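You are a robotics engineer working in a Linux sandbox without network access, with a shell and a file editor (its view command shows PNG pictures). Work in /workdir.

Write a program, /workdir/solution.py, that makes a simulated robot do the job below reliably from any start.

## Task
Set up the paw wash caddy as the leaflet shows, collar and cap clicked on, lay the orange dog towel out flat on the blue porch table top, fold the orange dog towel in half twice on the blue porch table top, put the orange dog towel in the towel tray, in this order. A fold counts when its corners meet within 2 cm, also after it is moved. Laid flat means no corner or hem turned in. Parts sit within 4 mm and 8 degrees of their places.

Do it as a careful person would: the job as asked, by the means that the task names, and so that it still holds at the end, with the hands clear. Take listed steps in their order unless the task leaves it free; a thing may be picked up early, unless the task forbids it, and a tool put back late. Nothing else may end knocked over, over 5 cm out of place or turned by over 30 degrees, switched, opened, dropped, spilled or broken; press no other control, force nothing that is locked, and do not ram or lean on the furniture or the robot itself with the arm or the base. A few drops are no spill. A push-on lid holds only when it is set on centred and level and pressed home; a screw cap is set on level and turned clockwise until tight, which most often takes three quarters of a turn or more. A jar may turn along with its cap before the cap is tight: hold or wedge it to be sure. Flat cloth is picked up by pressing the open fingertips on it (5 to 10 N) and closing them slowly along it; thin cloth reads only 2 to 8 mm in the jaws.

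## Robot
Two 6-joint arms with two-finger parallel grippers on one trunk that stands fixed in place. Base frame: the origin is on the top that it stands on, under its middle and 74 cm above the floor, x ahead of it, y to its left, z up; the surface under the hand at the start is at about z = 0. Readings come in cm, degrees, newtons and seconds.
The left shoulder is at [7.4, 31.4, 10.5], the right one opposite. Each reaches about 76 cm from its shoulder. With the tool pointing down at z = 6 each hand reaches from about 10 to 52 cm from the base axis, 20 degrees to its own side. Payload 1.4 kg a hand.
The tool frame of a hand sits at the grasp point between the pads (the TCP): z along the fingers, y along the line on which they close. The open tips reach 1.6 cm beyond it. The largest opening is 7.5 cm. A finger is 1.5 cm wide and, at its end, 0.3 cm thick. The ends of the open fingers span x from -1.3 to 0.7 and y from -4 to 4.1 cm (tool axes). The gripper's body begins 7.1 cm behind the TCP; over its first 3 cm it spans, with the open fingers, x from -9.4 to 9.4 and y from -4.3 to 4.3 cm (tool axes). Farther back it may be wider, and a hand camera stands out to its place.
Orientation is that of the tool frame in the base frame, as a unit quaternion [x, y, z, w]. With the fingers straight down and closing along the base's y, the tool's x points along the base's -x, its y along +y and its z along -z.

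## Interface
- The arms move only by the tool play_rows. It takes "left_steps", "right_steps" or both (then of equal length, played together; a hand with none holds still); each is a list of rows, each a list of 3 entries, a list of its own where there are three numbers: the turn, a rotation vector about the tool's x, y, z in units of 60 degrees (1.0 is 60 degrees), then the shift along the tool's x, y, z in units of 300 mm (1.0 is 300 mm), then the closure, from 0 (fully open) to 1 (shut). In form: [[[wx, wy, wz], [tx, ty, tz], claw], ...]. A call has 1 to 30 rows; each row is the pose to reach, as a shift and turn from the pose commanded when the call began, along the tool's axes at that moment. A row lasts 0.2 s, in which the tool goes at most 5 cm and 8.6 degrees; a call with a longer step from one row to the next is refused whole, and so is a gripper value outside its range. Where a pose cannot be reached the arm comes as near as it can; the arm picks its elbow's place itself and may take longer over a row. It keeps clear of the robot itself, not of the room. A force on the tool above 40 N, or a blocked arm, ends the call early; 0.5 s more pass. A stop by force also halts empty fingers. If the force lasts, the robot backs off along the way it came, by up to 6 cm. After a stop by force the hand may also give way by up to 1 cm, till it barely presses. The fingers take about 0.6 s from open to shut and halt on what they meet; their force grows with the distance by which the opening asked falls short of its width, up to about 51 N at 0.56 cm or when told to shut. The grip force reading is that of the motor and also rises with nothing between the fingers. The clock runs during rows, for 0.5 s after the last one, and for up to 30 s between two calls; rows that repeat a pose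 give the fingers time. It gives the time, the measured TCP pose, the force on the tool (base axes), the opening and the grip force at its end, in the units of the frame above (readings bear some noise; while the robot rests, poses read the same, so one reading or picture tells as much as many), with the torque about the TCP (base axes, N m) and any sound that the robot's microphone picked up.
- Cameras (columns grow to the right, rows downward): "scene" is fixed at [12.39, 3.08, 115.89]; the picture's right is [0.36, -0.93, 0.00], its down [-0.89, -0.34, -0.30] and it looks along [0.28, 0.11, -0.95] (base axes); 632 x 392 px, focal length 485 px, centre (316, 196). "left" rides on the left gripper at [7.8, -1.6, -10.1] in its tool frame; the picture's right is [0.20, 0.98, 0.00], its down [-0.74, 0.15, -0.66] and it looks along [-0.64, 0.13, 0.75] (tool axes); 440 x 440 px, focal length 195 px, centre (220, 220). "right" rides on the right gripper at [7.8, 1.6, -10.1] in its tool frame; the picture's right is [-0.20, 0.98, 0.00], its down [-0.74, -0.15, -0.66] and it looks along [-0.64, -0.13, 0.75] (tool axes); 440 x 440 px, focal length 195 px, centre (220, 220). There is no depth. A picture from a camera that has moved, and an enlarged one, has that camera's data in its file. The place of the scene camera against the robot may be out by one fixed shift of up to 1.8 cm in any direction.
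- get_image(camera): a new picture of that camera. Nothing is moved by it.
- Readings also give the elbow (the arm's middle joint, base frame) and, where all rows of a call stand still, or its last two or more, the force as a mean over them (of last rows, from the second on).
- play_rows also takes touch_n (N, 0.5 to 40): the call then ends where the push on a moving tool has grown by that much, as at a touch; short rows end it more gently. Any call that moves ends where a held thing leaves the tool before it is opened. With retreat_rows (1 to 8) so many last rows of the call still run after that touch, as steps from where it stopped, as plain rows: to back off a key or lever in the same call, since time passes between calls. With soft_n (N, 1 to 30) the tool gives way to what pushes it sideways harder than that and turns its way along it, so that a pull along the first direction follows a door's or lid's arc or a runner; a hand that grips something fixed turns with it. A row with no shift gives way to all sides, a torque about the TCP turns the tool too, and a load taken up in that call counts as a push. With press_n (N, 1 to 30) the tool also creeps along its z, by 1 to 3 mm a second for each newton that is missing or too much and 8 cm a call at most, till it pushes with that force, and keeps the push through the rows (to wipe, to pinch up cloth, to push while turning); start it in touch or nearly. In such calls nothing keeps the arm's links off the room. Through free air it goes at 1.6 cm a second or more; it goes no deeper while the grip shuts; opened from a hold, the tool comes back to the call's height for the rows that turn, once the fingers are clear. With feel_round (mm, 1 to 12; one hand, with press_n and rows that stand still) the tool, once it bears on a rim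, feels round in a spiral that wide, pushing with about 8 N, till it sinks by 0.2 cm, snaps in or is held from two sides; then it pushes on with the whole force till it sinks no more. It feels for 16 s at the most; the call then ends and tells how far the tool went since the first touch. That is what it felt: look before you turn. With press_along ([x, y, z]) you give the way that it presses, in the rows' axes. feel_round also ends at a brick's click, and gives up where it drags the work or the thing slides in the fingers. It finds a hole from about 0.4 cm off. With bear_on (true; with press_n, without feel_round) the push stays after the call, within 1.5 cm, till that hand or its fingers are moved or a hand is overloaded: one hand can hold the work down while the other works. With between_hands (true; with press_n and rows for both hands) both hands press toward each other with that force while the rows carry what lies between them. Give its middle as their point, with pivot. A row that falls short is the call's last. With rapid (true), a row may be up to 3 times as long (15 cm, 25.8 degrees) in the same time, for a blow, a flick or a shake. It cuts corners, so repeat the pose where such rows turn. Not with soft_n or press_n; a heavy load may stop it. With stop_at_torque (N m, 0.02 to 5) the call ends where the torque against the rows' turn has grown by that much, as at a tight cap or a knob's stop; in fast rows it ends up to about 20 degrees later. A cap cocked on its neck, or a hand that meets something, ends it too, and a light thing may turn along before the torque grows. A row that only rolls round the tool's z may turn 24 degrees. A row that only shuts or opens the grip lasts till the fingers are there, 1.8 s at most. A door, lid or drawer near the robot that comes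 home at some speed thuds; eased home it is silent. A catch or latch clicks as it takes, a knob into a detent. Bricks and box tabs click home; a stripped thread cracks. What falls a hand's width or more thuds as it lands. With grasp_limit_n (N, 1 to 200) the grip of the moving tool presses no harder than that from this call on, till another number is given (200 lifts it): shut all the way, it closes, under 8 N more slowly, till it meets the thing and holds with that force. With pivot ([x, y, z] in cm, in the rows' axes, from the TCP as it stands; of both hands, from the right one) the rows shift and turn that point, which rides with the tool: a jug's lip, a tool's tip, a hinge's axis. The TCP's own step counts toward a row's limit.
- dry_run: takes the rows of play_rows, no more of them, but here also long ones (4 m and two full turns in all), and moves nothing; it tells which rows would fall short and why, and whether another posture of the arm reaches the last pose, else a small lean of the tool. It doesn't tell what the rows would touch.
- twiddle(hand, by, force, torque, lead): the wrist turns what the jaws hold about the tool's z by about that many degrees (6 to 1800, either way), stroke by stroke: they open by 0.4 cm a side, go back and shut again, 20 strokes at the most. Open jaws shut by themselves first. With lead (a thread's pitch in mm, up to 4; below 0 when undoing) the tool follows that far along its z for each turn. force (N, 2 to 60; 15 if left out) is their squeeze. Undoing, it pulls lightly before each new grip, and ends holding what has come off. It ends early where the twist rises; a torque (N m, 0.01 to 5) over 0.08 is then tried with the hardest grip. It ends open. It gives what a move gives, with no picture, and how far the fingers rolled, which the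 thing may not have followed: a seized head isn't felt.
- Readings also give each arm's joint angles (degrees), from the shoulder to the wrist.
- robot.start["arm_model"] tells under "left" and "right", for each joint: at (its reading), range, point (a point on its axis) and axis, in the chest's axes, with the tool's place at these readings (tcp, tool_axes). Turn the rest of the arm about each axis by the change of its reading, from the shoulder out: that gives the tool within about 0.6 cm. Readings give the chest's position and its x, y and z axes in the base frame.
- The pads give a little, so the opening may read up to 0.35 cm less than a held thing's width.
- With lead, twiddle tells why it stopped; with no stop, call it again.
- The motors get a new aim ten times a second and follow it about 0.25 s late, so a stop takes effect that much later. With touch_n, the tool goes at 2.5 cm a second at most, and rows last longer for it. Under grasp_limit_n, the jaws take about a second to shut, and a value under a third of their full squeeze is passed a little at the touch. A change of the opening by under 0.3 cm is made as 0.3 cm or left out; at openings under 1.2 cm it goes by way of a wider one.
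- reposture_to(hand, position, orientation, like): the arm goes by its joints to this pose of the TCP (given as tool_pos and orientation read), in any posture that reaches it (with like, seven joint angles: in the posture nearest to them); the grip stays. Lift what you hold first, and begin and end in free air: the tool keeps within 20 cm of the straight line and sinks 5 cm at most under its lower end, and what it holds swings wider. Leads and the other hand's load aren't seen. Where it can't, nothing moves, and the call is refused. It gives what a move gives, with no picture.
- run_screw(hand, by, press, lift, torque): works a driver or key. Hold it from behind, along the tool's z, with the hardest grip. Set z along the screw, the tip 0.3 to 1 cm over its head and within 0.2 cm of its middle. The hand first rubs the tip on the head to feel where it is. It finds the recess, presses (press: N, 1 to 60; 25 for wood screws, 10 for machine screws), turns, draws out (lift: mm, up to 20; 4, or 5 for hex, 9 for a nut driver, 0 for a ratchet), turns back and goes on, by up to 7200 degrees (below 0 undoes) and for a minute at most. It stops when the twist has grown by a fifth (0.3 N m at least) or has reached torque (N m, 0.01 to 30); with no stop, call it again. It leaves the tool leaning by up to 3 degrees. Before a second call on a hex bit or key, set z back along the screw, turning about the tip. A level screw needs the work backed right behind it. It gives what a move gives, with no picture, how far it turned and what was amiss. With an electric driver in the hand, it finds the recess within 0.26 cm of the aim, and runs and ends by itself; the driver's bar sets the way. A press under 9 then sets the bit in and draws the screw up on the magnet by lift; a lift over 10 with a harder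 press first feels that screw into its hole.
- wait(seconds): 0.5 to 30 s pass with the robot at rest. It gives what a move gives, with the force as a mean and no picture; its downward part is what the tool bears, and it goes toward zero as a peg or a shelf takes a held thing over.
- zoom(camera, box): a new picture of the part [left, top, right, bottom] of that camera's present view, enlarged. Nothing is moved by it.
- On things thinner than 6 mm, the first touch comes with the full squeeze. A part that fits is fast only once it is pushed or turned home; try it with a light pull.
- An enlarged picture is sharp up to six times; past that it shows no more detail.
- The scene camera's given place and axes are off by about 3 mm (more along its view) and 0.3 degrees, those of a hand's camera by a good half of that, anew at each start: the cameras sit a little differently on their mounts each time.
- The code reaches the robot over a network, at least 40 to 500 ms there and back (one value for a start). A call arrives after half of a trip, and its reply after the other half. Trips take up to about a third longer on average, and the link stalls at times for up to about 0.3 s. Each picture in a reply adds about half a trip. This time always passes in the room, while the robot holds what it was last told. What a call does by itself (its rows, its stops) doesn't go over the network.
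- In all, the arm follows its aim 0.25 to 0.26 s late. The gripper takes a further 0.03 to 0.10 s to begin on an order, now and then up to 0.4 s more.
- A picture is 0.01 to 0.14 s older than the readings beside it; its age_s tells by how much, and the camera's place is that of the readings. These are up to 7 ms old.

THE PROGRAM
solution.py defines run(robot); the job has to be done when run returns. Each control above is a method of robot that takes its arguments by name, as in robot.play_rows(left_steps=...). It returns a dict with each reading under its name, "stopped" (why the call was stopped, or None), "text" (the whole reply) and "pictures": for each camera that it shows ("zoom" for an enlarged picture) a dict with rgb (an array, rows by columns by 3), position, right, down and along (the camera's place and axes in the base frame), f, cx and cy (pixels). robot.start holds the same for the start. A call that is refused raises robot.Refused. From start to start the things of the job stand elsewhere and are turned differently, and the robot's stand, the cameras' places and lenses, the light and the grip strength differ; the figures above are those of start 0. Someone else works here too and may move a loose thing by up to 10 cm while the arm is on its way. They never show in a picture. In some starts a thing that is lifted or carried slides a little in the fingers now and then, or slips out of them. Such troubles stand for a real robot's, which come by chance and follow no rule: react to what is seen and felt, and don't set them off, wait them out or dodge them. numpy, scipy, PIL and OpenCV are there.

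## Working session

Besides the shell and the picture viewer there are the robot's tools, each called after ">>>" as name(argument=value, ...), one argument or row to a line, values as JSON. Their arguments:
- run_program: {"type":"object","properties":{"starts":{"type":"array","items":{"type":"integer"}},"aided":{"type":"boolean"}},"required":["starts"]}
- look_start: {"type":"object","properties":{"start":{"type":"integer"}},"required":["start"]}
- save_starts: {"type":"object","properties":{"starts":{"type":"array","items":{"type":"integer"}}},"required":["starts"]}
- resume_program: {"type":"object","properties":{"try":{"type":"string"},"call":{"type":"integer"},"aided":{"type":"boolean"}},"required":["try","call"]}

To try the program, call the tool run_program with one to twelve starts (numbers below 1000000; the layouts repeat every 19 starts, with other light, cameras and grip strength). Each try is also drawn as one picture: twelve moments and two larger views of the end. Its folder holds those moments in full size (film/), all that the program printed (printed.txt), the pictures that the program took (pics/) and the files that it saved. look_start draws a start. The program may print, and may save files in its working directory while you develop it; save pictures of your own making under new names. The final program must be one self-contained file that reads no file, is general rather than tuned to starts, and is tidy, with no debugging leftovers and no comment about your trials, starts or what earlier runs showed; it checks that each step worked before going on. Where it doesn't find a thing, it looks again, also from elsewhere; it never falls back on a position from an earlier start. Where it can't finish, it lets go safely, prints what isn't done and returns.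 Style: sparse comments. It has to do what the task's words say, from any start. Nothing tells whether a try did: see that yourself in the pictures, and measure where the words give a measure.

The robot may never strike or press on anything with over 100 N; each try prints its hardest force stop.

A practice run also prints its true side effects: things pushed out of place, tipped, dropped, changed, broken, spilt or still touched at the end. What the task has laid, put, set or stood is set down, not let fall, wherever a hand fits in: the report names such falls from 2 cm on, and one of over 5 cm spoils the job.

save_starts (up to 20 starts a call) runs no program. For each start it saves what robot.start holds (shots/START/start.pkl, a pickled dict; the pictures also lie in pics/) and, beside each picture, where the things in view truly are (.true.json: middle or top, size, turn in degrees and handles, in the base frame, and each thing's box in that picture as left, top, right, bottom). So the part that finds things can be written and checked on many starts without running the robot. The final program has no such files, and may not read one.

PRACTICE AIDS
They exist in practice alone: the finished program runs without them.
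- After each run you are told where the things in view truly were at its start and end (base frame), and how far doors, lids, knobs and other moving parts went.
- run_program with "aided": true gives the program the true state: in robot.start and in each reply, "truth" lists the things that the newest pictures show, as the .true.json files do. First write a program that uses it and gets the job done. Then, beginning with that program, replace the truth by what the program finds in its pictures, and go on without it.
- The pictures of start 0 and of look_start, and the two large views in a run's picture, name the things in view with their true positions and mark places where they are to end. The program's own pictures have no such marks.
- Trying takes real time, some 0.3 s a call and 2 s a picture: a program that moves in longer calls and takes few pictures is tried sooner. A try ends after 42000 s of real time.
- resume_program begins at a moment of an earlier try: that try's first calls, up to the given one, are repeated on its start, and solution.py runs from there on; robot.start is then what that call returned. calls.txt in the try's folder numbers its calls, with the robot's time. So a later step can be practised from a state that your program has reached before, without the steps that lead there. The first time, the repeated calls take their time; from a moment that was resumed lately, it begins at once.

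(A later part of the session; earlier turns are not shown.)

View /workdir/v/a.png

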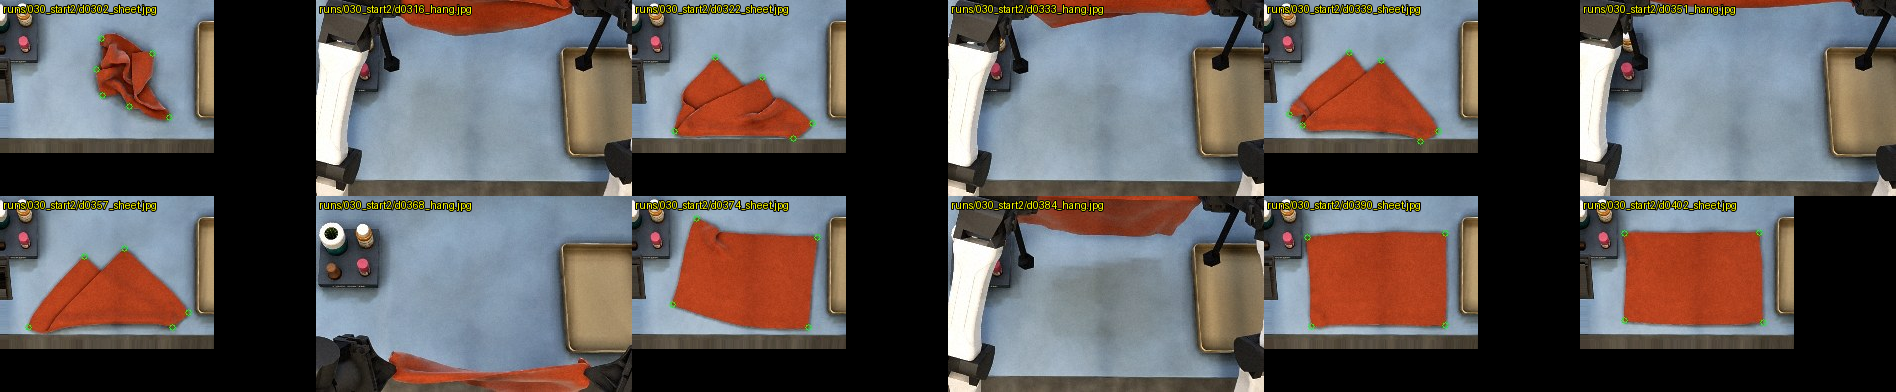

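```bash
cd /workdir; wc -l src/*; cat src/a_geom.py src/b_arm.py
```

```text
  132 src/a_geom.py
  259 src/b_arm.py
   59 src/c_edges.py
  166 src/d_caddy.py
  114 src/dbg.py
  132 src/e_parts.py
  139 src/f_find.py
  121 src/g_towel.py
  244 src/m_job.py
  405 src/n_fit.py
  137 src/p_cloth.py
  112 src/q_spread.py
 2020 total
"""Sets up the paw wash caddy, then spreads and folds the dog towel and puts it in its tray."""
import copy
import itertools

import cv2
import numpy as np
from scipy import ndimage
from scipy.optimize import least_squares
from scipy.spatial.transform import Rotation

UP = np.array([0.0, 0.0, 1.0])


class Failed(Exception):
    pass


def vec(*v):
    return np.array(v, float)


def unit(v):
    return v / (np.linalg.norm(v, axis=-1, keepdims=True) + 1e-12)


def turn(w):
    """Rotation matrix of a rotation vector (radians)."""
    return cv2.Rodrigues(np.asarray(w, float))[0]


def turn_of(R):
    return Rotation.from_matrix(R).as_rotvec()


def frame(p, R):
    T = np.eye(4)
    T[:3, :3], T[:3, 3] = R, p
    return T


def upright(p):
    return frame(p, np.eye(3))


def twist(x):
    return frame(x[:3], turn(x[3:6]))


def inv(T):
    return frame(-T[:3, :3].T @ T[:3, 3], T[:3, :3].T)


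def apply(T, X):
    return np.asarray(X, float) @ T[:3, :3].T + T[:3, 3]


def shifted(T, d):
    return frame(T[:3, 3] + d, T[:3, :3])


def blend(A, B, t):
    R = turn(t * turn_of(B[:3, :3] @ A[:3, :3].T)) @ A[:3, :3]
    return frame(A[:3, 3] + t * (B[:3, 3] - A[:3, 3]), R)


def gap(A, B):
    """Distance (cm) and angle (degrees) between two poses."""
    return np.linalg.norm(A[:3, 3] - B[:3, 3]), np.degrees(np.linalg.norm(turn_of(A[:3, :3].T @ B[:3, :3])))


def heading(v):
    return np.degrees(np.arctan2(v[1], v[0]))


def toward(deg):
    return vec(np.cos(np.radians(deg)), np.sin(np.radians(deg)), 0)


def wrap(deg, period=360):
    return (deg + period / 2) % period - period / 2


def hand_pose(p, yaw, pitch, roll=0.0):
    """Fingers down, leaning by pitch toward the heading yaw, then rolled about themselves."""
    y, t, r = np.radians([yaw, pitch, roll])
    return frame(p, turn([0, 0, y]) @ turn([0, -t, 0]) @ np.diag([-1.0, 1, -1]) @ turn([0, 0, r]))


class View:
    """A picture with its camera; T maps camera axes (right, down, along) to the room."""

    def __init__(self, rgb, T, f, c):
        self.rgb, self.T, self.f, self.c = rgb, T, f, np.asarray(c, float)

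    @classmethod
    def of(cls, pic):
        R = Rotation.from_matrix(np.array([pic['right'], pic['down'], pic['along']], float).T).as_matrix()
        return cls(np.asarray(pic['rgb']), frame(pic['position'], R), pic['f'], (pic['cx'] - 0.5, pic['cy'] - 0.5))

    def at(self, T):
        return View(self.rgb, T, self.f, self.c)

    @property
    def eye(self):
        return self.T[:3, 3]

    def project(self, X):
        d = (np.asarray(X, float) - self.eye) @ self.T[:3, :3]
        return self.c + self.f * d[..., :2] / np.maximum(d[..., 2:], 0.1)

    def ray(self, uv):
        d = (np.asarray(uv, float) - self.c) / self.f
        return np.concatenate([d, np.ones_like(d[..., :1])], -1) @ self.T[:3, :3].T

    def on_plane(self, uv, z):
        d = self.ray(uv)
        return self.eye + d * ((z - self.eye[2]) / np.minimum(d[..., 2:], -1e-3))

    def inside(self, uv, margin=1.0):
        h, w = self.rgb.shape[:2]
        return ((uv[..., 0] > margin) & (uv[..., 0] < w - 1 - margin)
                & (uv[..., 1] > margin) & (uv[..., 1] < h - 1 - margin))


def sample(img, uv):
    """Bilinear look-up of img at an array of (column, row) points."""
    flat = np.asarray(uv, np.float32).reshape(-1, 2)
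    n = len(flat)
    grid = np.zeros((n // 1000 + 1, 1000, 2), np.float32)
    grid.reshape(-1, 2)[:n] = np.clip(flat, -1e4, 1e4)
    out = cv2.remap(img, grid, None, cv2.INTER_LINEAR, borderMode=cv2.BORDER_REPLICATE)
    return out.reshape((-1,) + img.shape[2:])[:n].reshape(np.shape(uv)[:-1] + img.shape[2:])
JOINTS = [0, 1, 3, 4, 5, 6]
DRAG = vec(0.18, 1.0, 0.7, 0.7, 0.5, 0.45)
STIFFNESS = np.radians([80, 80, 80, 10, 10, 10])
RUN_UP = vec(0.5, 0.9, 0.9, 1.0, 0.9, 1.0)
OPEN = 7.5
DEG6 = vec(1, 1, 1, *np.radians([1, 1, 1]))


class Arm:
    """Kinematics and state of one arm. `errors` holds base shift, joint offsets and camera shift."""

    def __init__(self, side, start):
        self.side = side
        self.out = 1 if side == 'left' else -1
        m = start['arm_model'][side]
        chest = np.array(start['chest position'], float)
        self.zero = np.array(m['at'], float)[JOINTS]
        self.range = np.array(m['range'], float)[JOINTS]
        self.points = np.array(m['point'], float)[JOINTS] + chest
        self.axes = unit(np.array(m['axis'], float)[JOINTS])
        self.tool = frame(m['tcp'] + chest, Rotation.from_matrix(np.array(m['tool_axes']).T).as_matrix())
        self.base = self.points[0] * [1, 1, 0]
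        self.errors = np.zeros(18)
        self.claw = 0.0
        self.lag = np.array([-DRAG, DRAG])
        self.update(start)
        self.aim = self.q.copy()
        self.synced = False
        self.mount = inv(self.read) @ View.of(start['pictures'][side]).T

    def update(self, reply):
        s = self.side
        self.read = frame(reply[s + '_tool_pos'], Rotation.from_quat(reply[s + '_orientation']).as_matrix())
        rounded = np.array(reply[s + '_joint angles'], float)[JOINTS]
        exact = self.solve(self.read, rounded)
        self.q = rounded if exact is None else (rounded + exact) / 2
        self.force = np.array(reply[s + '_contact_force'], float)
        self.opening = reply[s + '_opening']

    def chain(self, q):
        R, t, points, axes = np.eye(3), np.zeros(3), [], []
        for point, axis, a in zip(self.points, self.axes, np.radians(q - self.zero)):
            points.append(R @ point + t)
            axes.append(R @ axis)
            Q = turn(axis * a)
            R, t = R @ Q, R @ (point - Q @ point) + t
        return frame(t, R) @ self.tool, np.array(points), np.array(axes)

    def solve(self, T, q):
        q = np.array(q, float)
        for _ in range(20):
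            now, points, axes = self.chain(q)
            e = np.r_[T[:3, 3] - now[:3, 3], 20 * turn_of(T[:3, :3] @ now[:3, :3].T)]
            if np.abs(e).max() < 2e-3:
                return q
            J = np.vstack([np.cross(axes, now[:3, 3] - points).T, 20 * axes.T])
            step = np.linalg.solve(J.T @ J + 0.05 * np.eye(6), J.T @ e)
            q += np.degrees(step * min(1, 0.5 / np.abs(step).max()))
        return None

    def stand(self, errors):
        return frame(self.base, np.eye(3)) @ twist(errors[:6] * DEG6) @ frame(-self.base, np.eye(3))

    def pose(self, q=None, errors=None):
        """Where the tool truly is at these readings."""
        errors = self.errors if errors is None else errors
        return self.stand(errors) @ self.chain((self.q if q is None else q) + errors[6:12])[0]

    def lens(self, errors=None):
        return self.mount @ twist((self.errors if errors is None else errors)[12:] * DEG6)

    def camera(self, q=None, errors=None):
        return self.pose(q, errors) @ self.lens(errors)

    def ik(self, T, near=None, margin=3.5):
        """Readings at which the tool truly has this pose, or None."""
        if near is None:
            bearing = heading(T[:3, 3] - self.base)
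            near = vec(self.axes[0, 2] * bearing, 30, 85, 45, 90, 0)
            for roll in (0, 70, -70):
                q = self.ik(T, near + [0, 0, 0, 0, 0, roll], margin)
                if q is not None:
                    return q
            return None
        q = self.solve(inv(self.stand(self.errors)) @ T, near + self.errors[6:12])
        if q is None:
            return None
        q -= self.errors[6:12]
        return q if (q > self.range[:, 0] + margin).all() and (q < self.range[:, 1] - margin).all() else None

    def trail(self, way):
        """How far each joint stays behind its aim when it moves this way (1 or -1)."""
        return np.where(way > 0, self.lag[1], self.lag[0])

    def learn(self, way):
        """Takes the present lag as that of the joints that have just come this way (0: unknown)."""
        lag = np.clip(self.aim - self.q, -2.5 * DRAG - 0.3, 2.5 * DRAG + 0.3)
        change = np.where(way == 0, 0, lag - self.trail(way))
        self.lag = self.lag + change * np.where([way < 0, way > 0], 1.0, 0.5)
        middle = self.lag.mean(0)
        half = np.clip((self.lag[1] - self.lag[0]) / 2, 0.6 * DRAG, 1.6 * DRAG)
        middle = np.where(way == 0, middle, lag - way * half)
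        self.lag = np.array([middle - half, middle + half])

    def jacobian(self, q, point):
        """Shift (cm) and turn (degrees) of a point of the room that rides with the tool, per degree."""
        _, points, axes = self.chain(q + self.errors[6:12])
        stand = self.stand(self.errors)
        axes = axes @ stand[:3, :3].T
        return np.vstack([np.radians(1) * np.cross(axes, point - apply(stand, points)).T, axes.T])

    def strain(self, q, point, force):
        """How far the aim has to lie beyond q for the tool to exert this force at that point."""
        return self.jacobian(q, point)[:3].T @ force / np.radians(100) / STIFFNESS

    def bearing(self, p):
        return heading(p - self.base)

    def links(self, q=None):
        """Balls (centres, radii) that wrap the arm up to the wrist."""
        P = apply(self.stand(self.errors), self.chain((self.q if q is None else q) + self.errors[6:12])[1])
        P[0, 2] = 0
        balls = [(a + t * (b - a), r) for a, b, r in zip(P[:-1], P[1:], (5, 5, 6, 4.5, 4.5))
                 for t in np.linspace(0, 1, int(np.linalg.norm(b - a) / 3) + 2)]
        return np.array([c for c, _ in balls]), np.array([r for _, r in balls], float)


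def hand_shape(opening):
    """Balls (centres in tool axes, radii) that wrap the fingers and the gripper's body."""
    balls = []
    for z in np.arange(1.2, -6.1, -0.8):
        thick = np.interp(-z, [-1.6, 5.5], [0.2, 1.15])
        heel = np.interp(-z, [-1.6, 2.5, 4, 5.2], [-1.1, -5, -6.5, -9.4])
        for x in np.linspace(0.5 - thick, heel + thick, int((0.5 - heel) / 1.2) + 2):
            balls += [(x, s * (opening / 2 + thick), z, thick + 0.15) for s in (1, -1)]
    balls += [(x, y, -7.4, 1.4) for x in np.linspace(-8.2, -0.6, 5) for y in np.linspace(-4, 4, 5)]
    balls += [(-4.4, 0, z, 3.3) for z in (-10, -13, -16)]
    balls = np.array(balls)
    return balls[:, :3], balls[:, 3]


def hand_balls(arm, opening):
    centres, radii = hand_shape(opening)
    eye = arm.mount[:3, 3] - 1.1 * arm.mount[:3, 2]
    rod = [eye + t * (vec(-2, 0, -12) - eye) for t in (0, 0.25, 0.45, 0.65, 0.85)]
    return np.vstack([centres, rod]), np.r_[radii, 1.9, 1, 1, 1, 1]


class Body:
    """Both arms, moved through rows that are worked out in joint angles."""

    def __init__(self, robot):
        self.robot = robot
        self.left, self.right = Arm('left', robot.start), Arm('right', robot.start)
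        self.arms = (self.left, self.right)
        self.heard = ''

    def call(self, name, **args):
        try:
            reply = getattr(self.robot, name)(**args)
        except self.robot.Refused as why:
            raise Failed(f'{name} was refused: {why}')
        for arm in self.arms:
            if arm.side + '_tool_pos' in reply:
                arm.update(reply)
        self.heard += str(reply.get('heard', ''))
        dbg_call(self, name, args, reply)  #DBG
        return reply

    def sync(self, arm):
        """After a stop the commanded pose is unknown: command one outright."""
        T = arm.chain(np.clip(arm.aim, arm.range[:, 0] + 2, arm.range[:, 1] - 2))[0]
        self.call('reposture_to', hand=arm.side, position=T[:3, 3].tolist(),
                  orientation=Rotation.from_matrix(T[:3, :3]).as_quat().tolist(),
                  like=np.insert(arm.q, 2, 0).tolist())
        arm.aim, arm.synced = arm.solve(T, arm.aim), True

    def play(self, paths, claws=None, **options):
        """paths: {arm: joint angles, one set a row}. Returns the last reply; ends at a stop."""
        n = max(len(p) for p in paths.values())
        claws = {arm: np.atleast_1d((claws or {}).get(arm, arm.claw)) for arm in paths}
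        for first in range(0, n, 30):
            args = dict(options)
            for arm, path in paths.items():
                part, shut = ([rows[min(k, len(rows) - 1)] for k in range(first, min(n, first + 30))]
                              for rows in (path, claws[arm]))
                back = inv(arm.chain(arm.aim)[0])
                steps = [back @ arm.chain(q)[0] for q in part]
                args[arm.side + '_steps'] = [[(np.degrees(turn_of(D[:3, :3])) / 60).tolist(),
                                              (D[:3, 3] / 30).tolist(), float(c)] for D, c in zip(steps, shut)]
                arm.aim, arm.claw = np.array(part[-1]), shut[-1]
            reply = self.call('play_rows', **args)
            short = any('out of reach' in key for key in reply)
            if reply['stopped'] or short or 'press_n' in options:
                for arm in paths:
                    arm.aim, arm.synced = arm.q.copy(), False
                reply['stopped'] = reply['stopped'] or (short and 'out of reach') or None
                break
        return reply

    @staticmethod
    def split(arm, stops, speed):
        """Rows through these joint angles, at most `speed` cm each."""
        rows, last = [], arm.aim
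        for q in stops:
            far, angle = gap(arm.chain(last)[0], arm.chain(q)[0])
            swing = np.abs(q - last).max()
            n = int(max(far / speed, angle / min(6.0, 3 * speed), swing / min(5.0, 3 * speed))) + 1
            rows += [last + (q - last) * k / n for k in range(1, n + 1)]
            last = q
        return rows

    @staticmethod
    def line(arm, poses, step=2.0, begin=None):
        """Joint angles along straight lines through true poses."""
        q = arm.q if begin is None else begin
        last, out = arm.pose(q), []
        for T in poses:
            far, angle = gap(last, T)
            n = int(max(far / step, angle / 6)) + 1
            for k in range(1, n + 1):
                q = arm.ik(blend(last, T, k / n), q, margin=2.5 if k == n else 0.5)
                if q is None:
                    raise Failed(f'the {arm.side} hand cannot reach {np.round(T[:3, 3])}')
                out.append(q)
            last = T
        return out

    @staticmethod
    def lead(arm, path):
        """Adds to a path what each joint needs to overcome its friction."""
        out, last, ahead = [], arm.q, np.clip(arm.aim - arm.q, *arm.lag)
        for q in path:
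            ahead = np.clip(ahead + 12 * DRAG * (q - last), *arm.lag)
            out.append(np.clip(q + ahead, arm.range[:, 0] + 1.2, arm.range[:, 1] - 1.2))
            last = q
        return out

    def follow(self, arm, path, speed=3.0, claw=None, **options):
        rows = self.split(arm, self.lead(arm, path), speed)
        return self.play({arm: rows}, None if claw is None else {arm: claw}, **options)

    def move(self, arm, *poses, speed=3.0, claw=None, **options):
        return self.follow(arm, self.line(arm, poses, 0.8 * speed), speed, claw, **options)

    def arrive(self, arm, T, away):
        """Backs off toward `away` and comes to T in one run of every joint, so that their lag repeats."""
        back, goal = self.line(arm, [shifted(T, away), T], 99)[-2:]
        way = np.where(goal >= back, 1, -1)
        back = goal - way * np.maximum(np.abs(goal - back), RUN_UP)
        aims = [back + arm.trail(np.where(way * (back - arm.q) < 0, -way, way)), back + arm.trail(way), goal + arm.trail(way)]
        rows = self.split(arm, aims[:1], 1.5) + aims[:1] + [aims[1] + t * (aims[2] - aims[1]) for t in (0.25, 0.5, 0.75, 1, 1, 1)]
        reply = self.play({arm: rows})
        if not reply['stopped']:
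            arm.learn(way)
        return reply

    def grip(self, arm, width, rows=3, **options):
        return self.play({arm: [arm.aim] * rows}, {arm: float(np.clip(1 - width / OPEN, 0, 1))}, **options)
```

```bash
cd /workdir; cat src/g_towel.py src/p_cloth.py
```

```text
LONG, SHORT, THICK = 41.7, 27.3, 0.37


def square_to(v):
    """The level direction a quarter turn to the left of v."""
    return np.cross(UP, v)


class Sheet:
    """The towel's outline from above, pieced together from views."""
    CELL = 0.15

    def __init__(self, xs, ys):
        self.X = np.stack(np.meshgrid(np.arange(*xs, self.CELL), np.arange(*ys, self.CELL), 0.0), -1)[:, :, 0]
        self.known = np.zeros(self.X.shape[:2], bool)
        self.red = self.known.copy()

    def add(self, e, z=0.3):
        """Fills in what this view shows of the cells that are still unknown."""
        uv = e.view.project(self.X + z * UP)
        new = (sample(e.free, uv) > 0.99) & ((self.X - e.view.eye) @ e.view.T[:3, 2] > 2) & ~self.known
        self.red[new] = (sample(e.maps['red'], uv) > 0.5)[new]
        self.known |= new
        mask = cv2.morphologyEx(self.red.astype(np.uint8), cv2.MORPH_CLOSE, np.ones((5, 5)))
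        contours = cv2.findContours(mask, cv2.RETR_EXTERNAL, cv2.CHAIN_APPROX_NONE)[0]
        rim = max(contours, key=cv2.contourArea, default=np.zeros((1, 1, 2), np.int32))
        mask = cv2.drawContours(0 * mask, [rim], -1, 1, -1)
        self.area = mask.sum() * self.CELL ** 2
        self.middle = self.X[mask > 0].mean(0)
        self.depth = cv2.distanceTransform(mask, cv2.DIST_L2, 5) * self.CELL
        cells = rim[::-1, 0, 1], rim[::-1, 0, 0]
        self.rim = self.X[cells]
        self.sure = ndimage.binary_erosion(self.known, iterations=3)[cells]
        return self

    def depth_at(self, P):
        return sample(self.depth, (P - self.X[0, 0])[..., :2] / self.CELL)

    def along_rim(self, ahead):
        s = np.r_[0, np.cumsum(np.linalg.norm(self.rim - np.roll(self.rim, -1, 0), axis=1))]
        return np.stack([np.interp(s[:-1] + ahead, s[:-1], c, period=s[-1] + 1e-6) for c in self.rim.T], 1)

    def tips(self):
        """The outline's outward corners: (point, angle, whether its sides are in plain view)."""
        a, b = (unit(self.along_rim(s) - self.rim) for s in (3.0, -3.0))
        angle = np.degrees(np.arctan2(np.cross(a, b)[:, 2], (a * b).sum(1))) % 360
        sharpest = angle == ndimage.minimum_filter1d(angle, 35, mode='wrap')
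        plain = ndimage.minimum_filter1d(self.sure, 15, mode='wrap')
        found = []
        for k in np.flatnonzero(sharpest & (angle < 140)):
            if all(np.linalg.norm(self.rim[k] - p) > 2 for p, _, _ in found):
                found.append((self.rim[k], angle[k], plain[k]))
        return found

    def hem(self, start, way, near, far, slack):
        """Fits a straight piece of the outline near the line from `start` along `way`: a point and a direction."""
        P = self.rim[self.sure] - start
        s, off = P @ way, P @ square_to(way)
        tangent = unit(self.along_rim(0.6) - self.along_rim(-0.6))[self.sure]
        on = (s > near) & (s < far) & (np.abs(off) < slack) & (np.abs(tangent @ way) > 0.85)
        if on.sum() * self.CELL < 1.0:
            return None
        s, off = s[on], off[on]
        line = vec(np.median(off), 0)
        for spread in (0.5, 0.25, 0.15):
            w = 1 / (1 + ((off - line[0] - line[1] * s) / spread) ** 2)
            A = np.c_[np.ones(len(s)), s]
            line = np.linalg.solve(A.T @ (A * w[:, None]) + np.diag([0, 8.0]), A.T @ (w * off))
        return start + line[0] * square_to(way), unit(way + line[1] * square_to(way))

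    def corner(self, guess, a, b, slack=1.8, reach=6.0):
        """Where the two hems meet that run from about `guess` along a and b, or None."""
        for slack in (slack, 0.7):
            hems = [self.hem(guess, way, 0.6, reach, slack) for way in (a, b)]
            if hems[0] is None or hems[1] is None:
                return None
            (p, a), (q, b) = hems
            guess = p + a * np.cross(q - p, b)[2] / np.cross(a, b)[2]
        return guess

    def box(self):
        """The least rectangle round the outline: its corners (near left, far left, far right, near right)."""
        P = cv2.boxPoints(cv2.minAreaRect(self.rim[:, :2].astype(np.float32)))
        P = np.c_[P, np.zeros(4)][np.argsort(-np.arctan2(*(P - P.mean(0)).T[::-1]))]
        ahead = [unit(P[(k + 1) % 4] - P[k])[0] for k in range(4)]
        return np.roll(P, -np.argmax(ahead), 0)

    def corners(self):
        """The box's corners, each set where its own two hems meet, or None if one of them is missing."""
        P = self.box()
        C = [self.corner(P[k], unit(P[k - 1] - P[k]), unit(P[k - 3] - P[k]), 2.5) for k in range(4)]
        return None if any(c is None for c in C) else np.array(C)

    def is_flat(self):
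        """Tells if the outline is that of the whole towel, with no corner or hem turned in."""
        C = self.corners()
        if C is None:
            return False
        lengths = np.sort(np.linalg.norm(C - np.roll(C, 1, 0), axis=1)) - [SHORT, SHORT, LONG, LONG]
        blunt = np.linalg.norm(self.rim - C[:, None], axis=2).min(1).max()
        dent = np.max(np.min([(self.rim - C[k]) @ square_to(unit(C[k - 1] - C[k])) for k in range(4)], 0))
        dbg('flat?', C[:, :2].round(1).tolist(), lengths, round(blunt, 2), round(dent, 2), round(self.area / LONG / SHORT, 3))  #DBG
        return lengths.min() > -1.3 and lengths.max() < 2 and blunt < 0.8 and dent < 1.5 and self.area > 0.96 * LONG * SHORT

    def pairs(self):
        """Pairs of corners to lift the towel by, rated: far apart is good, the ends of a long hem are best."""
        tips, out = self.tips(), []
        for (p, a, plain), (q, b, clear) in itertools.combinations(tips, 2):
            far = np.linalg.norm(p - q)
            likely = np.interp([a, b], [20, 40, 70, 80, 102, 112, 135], [0.4, 0.7, 0.75, 1, 1, 0.6, 0.1]) * np.where([plain, clear], 1, 0.6)
            edge = self.depth_at(p + np.linspace(0.1, 0.9, 20)[:, None] * (q - p))
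            hem = np.interp(far - LONG, [-6, -1.2, 0.8, 2.5], [0, 1, 1, 0]) * likely.prod() * (0.6 + 0.4 * (edge < 1.2).mean())
            if far > 14:
                out.append((far / 10 + likely.mean() + 3 * hem, p, q))
        return out

    def pinch_spot(self, tip, way, span):
        """The point nearest to a corner for one fingertip such that the other, `span` along `way`, is on cloth too."""
        P = tip + grid((-7, 7), (-7, 7), 0.25)
        P = P[(self.depth_at(P + span * way) > 0.9) & (self.depth_at(P) > 1.5) & (self.depth_at(P + span / 2 * way) > 1.3)]
        return P[np.linalg.norm(P + span / 2 * way - tip, axis=1).argmin()] if len(P) else None
TIP = vec(-0.3, 0, 1.6)
SPAN = 4.0
TOWEL_AREA = grid((22, 58), (-26, 22), 6, 2.0)


def tip_pose(p, R):
    """The hand's pose, turned by R, that has the lowest corners of its fingertips about p."""
    return frame(p - R @ (TIP + [np.clip(-6 * R[2, 0], -0.8, 0.8), 0, 0]), R)


def about(axis, deg):
    return turn(unit(axis) * np.radians(deg))


class Draper(Fitter):
    """Moves that handle cloth."""

    def tip(self, arm):
        T = arm.pose()
        return T[:3, 3] - tip_pose(np.zeros(3), T[:3, :3])[:3, 3]

    def leaning(self, arm, p, R, near=None):
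        """The pose with the tips at p that leans out from the turn R no more than its reach needs."""
        axis = np.cross(toward(arm.bearing(p)), UP)
        for lean in range(0, 100, 2):
            T = tip_pose(p, about(axis, lean) @ R)
            if arm.ik(T, near, margin=6) is not None:
                return T
        raise Failed(f'the {arm.side} hand cannot reach {np.round(p)}')

    def stances(self, arm, p, across, tilt, slack=20):
        """Turns of the hand for a pinch at p whose jaws close along `across`, best first: (rating, R)."""
        out = []
        for off in range(-slack, slack + 1, 10):
            for yaw in heading(across) + off + vec(90, -90):
                for pitch in (0, 8, -8, 16, -16, 24, 32, 38) if abs(wrap(yaw - arm.bearing(p))) < 115 else ():
                    R = about(np.cross(UP, toward(heading(across) + off)), tilt) @ hand_pose(p, yaw, pitch)[:3, :3]
                    q = arm.ik(tip_pose(p * [1, 1, 0], R), margin=8)
                    high = None if q is None else arm.ik(tip_pose(vec(p[0], p[1], 4), R), q, margin=4)
                    if high is not None:
                        room = self.clear(arm, [q], 4.0, ['towel'])
                        out.append((min(room, 1.5) - 3 * max(0, 0.5 - room) - 0.02 * abs(off) - 0.008 * abs(pitch)
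                                    - 0.002 * abs(q[5]), R))
        return sorted(out, key=lambda o: -o[0])

    def pinch(self, grasps, span=4.0, force=5.0, top=0.3):
        """grasps: {arm: (point, turn, way)}. Presses one fingertip on the cloth at that point and sweeps the other,
        which lies that way from it, up to it."""
        def tool(arm, z, opening):
            p, R, way = grasps[arm]
            return tip_pose(vec(p[0], p[1], z) + R[:, 1] * np.sign(R[:, 1] @ way) * opening / 2, R)

        for arm, (p, R, way) in grasps.items():
            self.travel(arm, arm.ik(self.leaning(arm, vec(p[0], p[1], 9) + way * span / 2, R)), 1 - span / OPEN)
        for z, speed in ((top + 2.2, 2.0), (top - 0.1, 0.7)):
            self.carry({arm: [tool(arm, z, span)] for arm in grasps}, speed)
        push = {arm: arm.strain(arm.q, self.tip(arm), -force * UP) for arm in grasps}
        self.play({arm: [arm.aim + t * push[arm] for t in (0.3, 0.6, 1)] for arm in grasps})
        dbg('pressed', *[np.r_[self.tip(a) - grasps[a][0], a.force[2]] for a in grasps])  #DBG
        widths = np.linspace(span, 0, 5)[1:]
        sweep = {arm: [arm.aim + arm.ik(tool(arm, top, max(w, 0.5)), arm.q, 0) - arm.ik(tool(arm, top, span), arm.q, 0) for w in widths] for arm in grasps}
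        self.play({arm: sweep[arm] + sweep[arm][-1:] * 3 for arm in grasps}, {arm: 1 - widths / OPEN for arm in grasps})
        dbg('shut', *[np.r_[self.tip(a) - grasps[a][0], a.opening, _STATE['reply'][a.side + '_gripper_force']] for a in grasps])  #DBG
        self.play({arm: [arm.q + t * (arm.aim - arm.q) for t in (0.5, 0, 0)] for arm in grasps}, {arm: 1 for arm in grasps})
        dbg('grip', *[a.opening for a in grasps])  #DBG

    def snap(self, name, arms):  #DBG
        for arm in arms:  #DBG
            dbg_img(name + '_' + arm.side, self.look(arm, self.tip(arm), 4.5).rgb)  #DBG

    def carry(self, routes, speed=2.5, openings=None):
        """Moves the hands together through their lists of poses. openings: of the jaws, row by row."""
        for arm in routes:
            if not arm.synced:
                self.sync(arm)
        paths, last = {arm: [] for arm in routes}, {arm: arm.q for arm in routes}
        for goals in zip(*routes.values()):
            legs = {arm: (arm.pose(last[arm]), T) for arm, T in zip(routes, goals)}
            n = int(max(max(far / speed, angle / 5) for far, angle in (gap(*leg) for leg in legs.values()))) + 1
            for arm, leg in legs.items():
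                for t in np.arange(1, n + 1) / n:
                    last[arm] = self.line(arm, [blend(*leg, t)], 99, last[arm])[-1]
                    paths[arm].append(last[arm])
        aims = {arm: [arm.aim] + self.lead(arm, path) for arm, path in paths.items()}
        rows = {arm: [] for arm in routes}
        for k in range(1, len(aims[arm])):
            n = int(max(max(far / 4.8, angle / 8) for far, angle in
                        (gap(arm.chain(q[k - 1])[0], arm.chain(q[k])[0]) for arm, q in aims.items()))) + 1
            for arm, q in aims.items():
                rows[arm] += [q[k - 1] + (q[k] - q[k - 1]) * t / n for t in range(1, n + 1)]
        if openings is None:
            return self.play(rows)
        return self.play({arm: r + r[-1:] * (len(openings) - len(r)) for arm, r in rows.items()},
                         {arm: 1 - openings / OPEN for arm in rows})

    def lead_through(self, routes, turns, speed=2.5):
        """routes: {arm: points for the tips}; turns: {arm: how the hand is turned, if it can be}."""
        return self.carry({arm: [self.leaning(arm, p, turns[arm]) for p in points] for arm, points in routes.items()}, speed)

    def let_go(self, ways, span=SPAN):
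        """Opens each hand by moving only the finger that lies its way from the other, and lifts it."""
        self.carry({arm: [shifted(arm.pose(), way * span / 2)] for arm, way in ways.items()}, span / 7.9,
                   span * vec(0, 0.3, 0.55, 0.8, 1))
        self.lead_through({arm: [self.tip(arm) + z * UP for z in (3, 9)] for arm in ways},
                          {arm: arm.pose()[:3, :3] for arm in ways}, 2.0)

    def cloth_view(self, arm=None, at=None, pad=0.0):
        """Evidence in which whatever may hide the towel counts as unknown."""
        e = self.evidence(arm, at, pad)
        for name in self.marks if arm is None else ():
            top = self.outline(name)
            cv2.fillConvexPoly(e.free, cv2.convexHull(e.view.project(np.vstack([top, top * [1, 1, 0]])).astype(np.int32)), 0)
        e.free = np.maximum(e.free, cv2.dilate(e.maps['red'], np.ones((3, 3))) > 0.9)
        e.free[[0, -1]], e.free[:, [0, -1]] = 0, 0
        for name in self.filled:
            e.explain(PARTS[name], self.places[name])
        return e

    def see_towel(self, z=0.3):
        """The towel's outline, from the scene camera and, where that can't see it, from the hands."""
        self.park(self.arms, TOWEL_AREA)
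        e = self.cloth_view(None, TOWEL_AREA, 3)
        sheet = Sheet((10, 66), (-50, 50)).add(e, z)
        if not sheet.sure.all() or sheet.area < 100:
            sheet.add(self.cloth_view(), z)
        for arm in self.arms:
            doubt = sheet.rim[~sheet.sure & (arm.out * sheet.rim[:, 1] > 0)]
            if len(doubt) > 10:
                p = doubt.mean(0)
                T = self.leaning(arm, p + 15 * UP - 3 * toward(arm.bearing(p)), hand_pose(p, arm.bearing(p), 0)[:3, :3])
                self.travel(arm, arm.ik(T))
                sheet.add(self.cloth_view(arm), z)
                self.park([arm], TOWEL_AREA)
        dbg_sheet(self, sheet, e)  #DBG
        if sheet.area < 100:
            raise Failed('the towel was not found')
        return sheet
```

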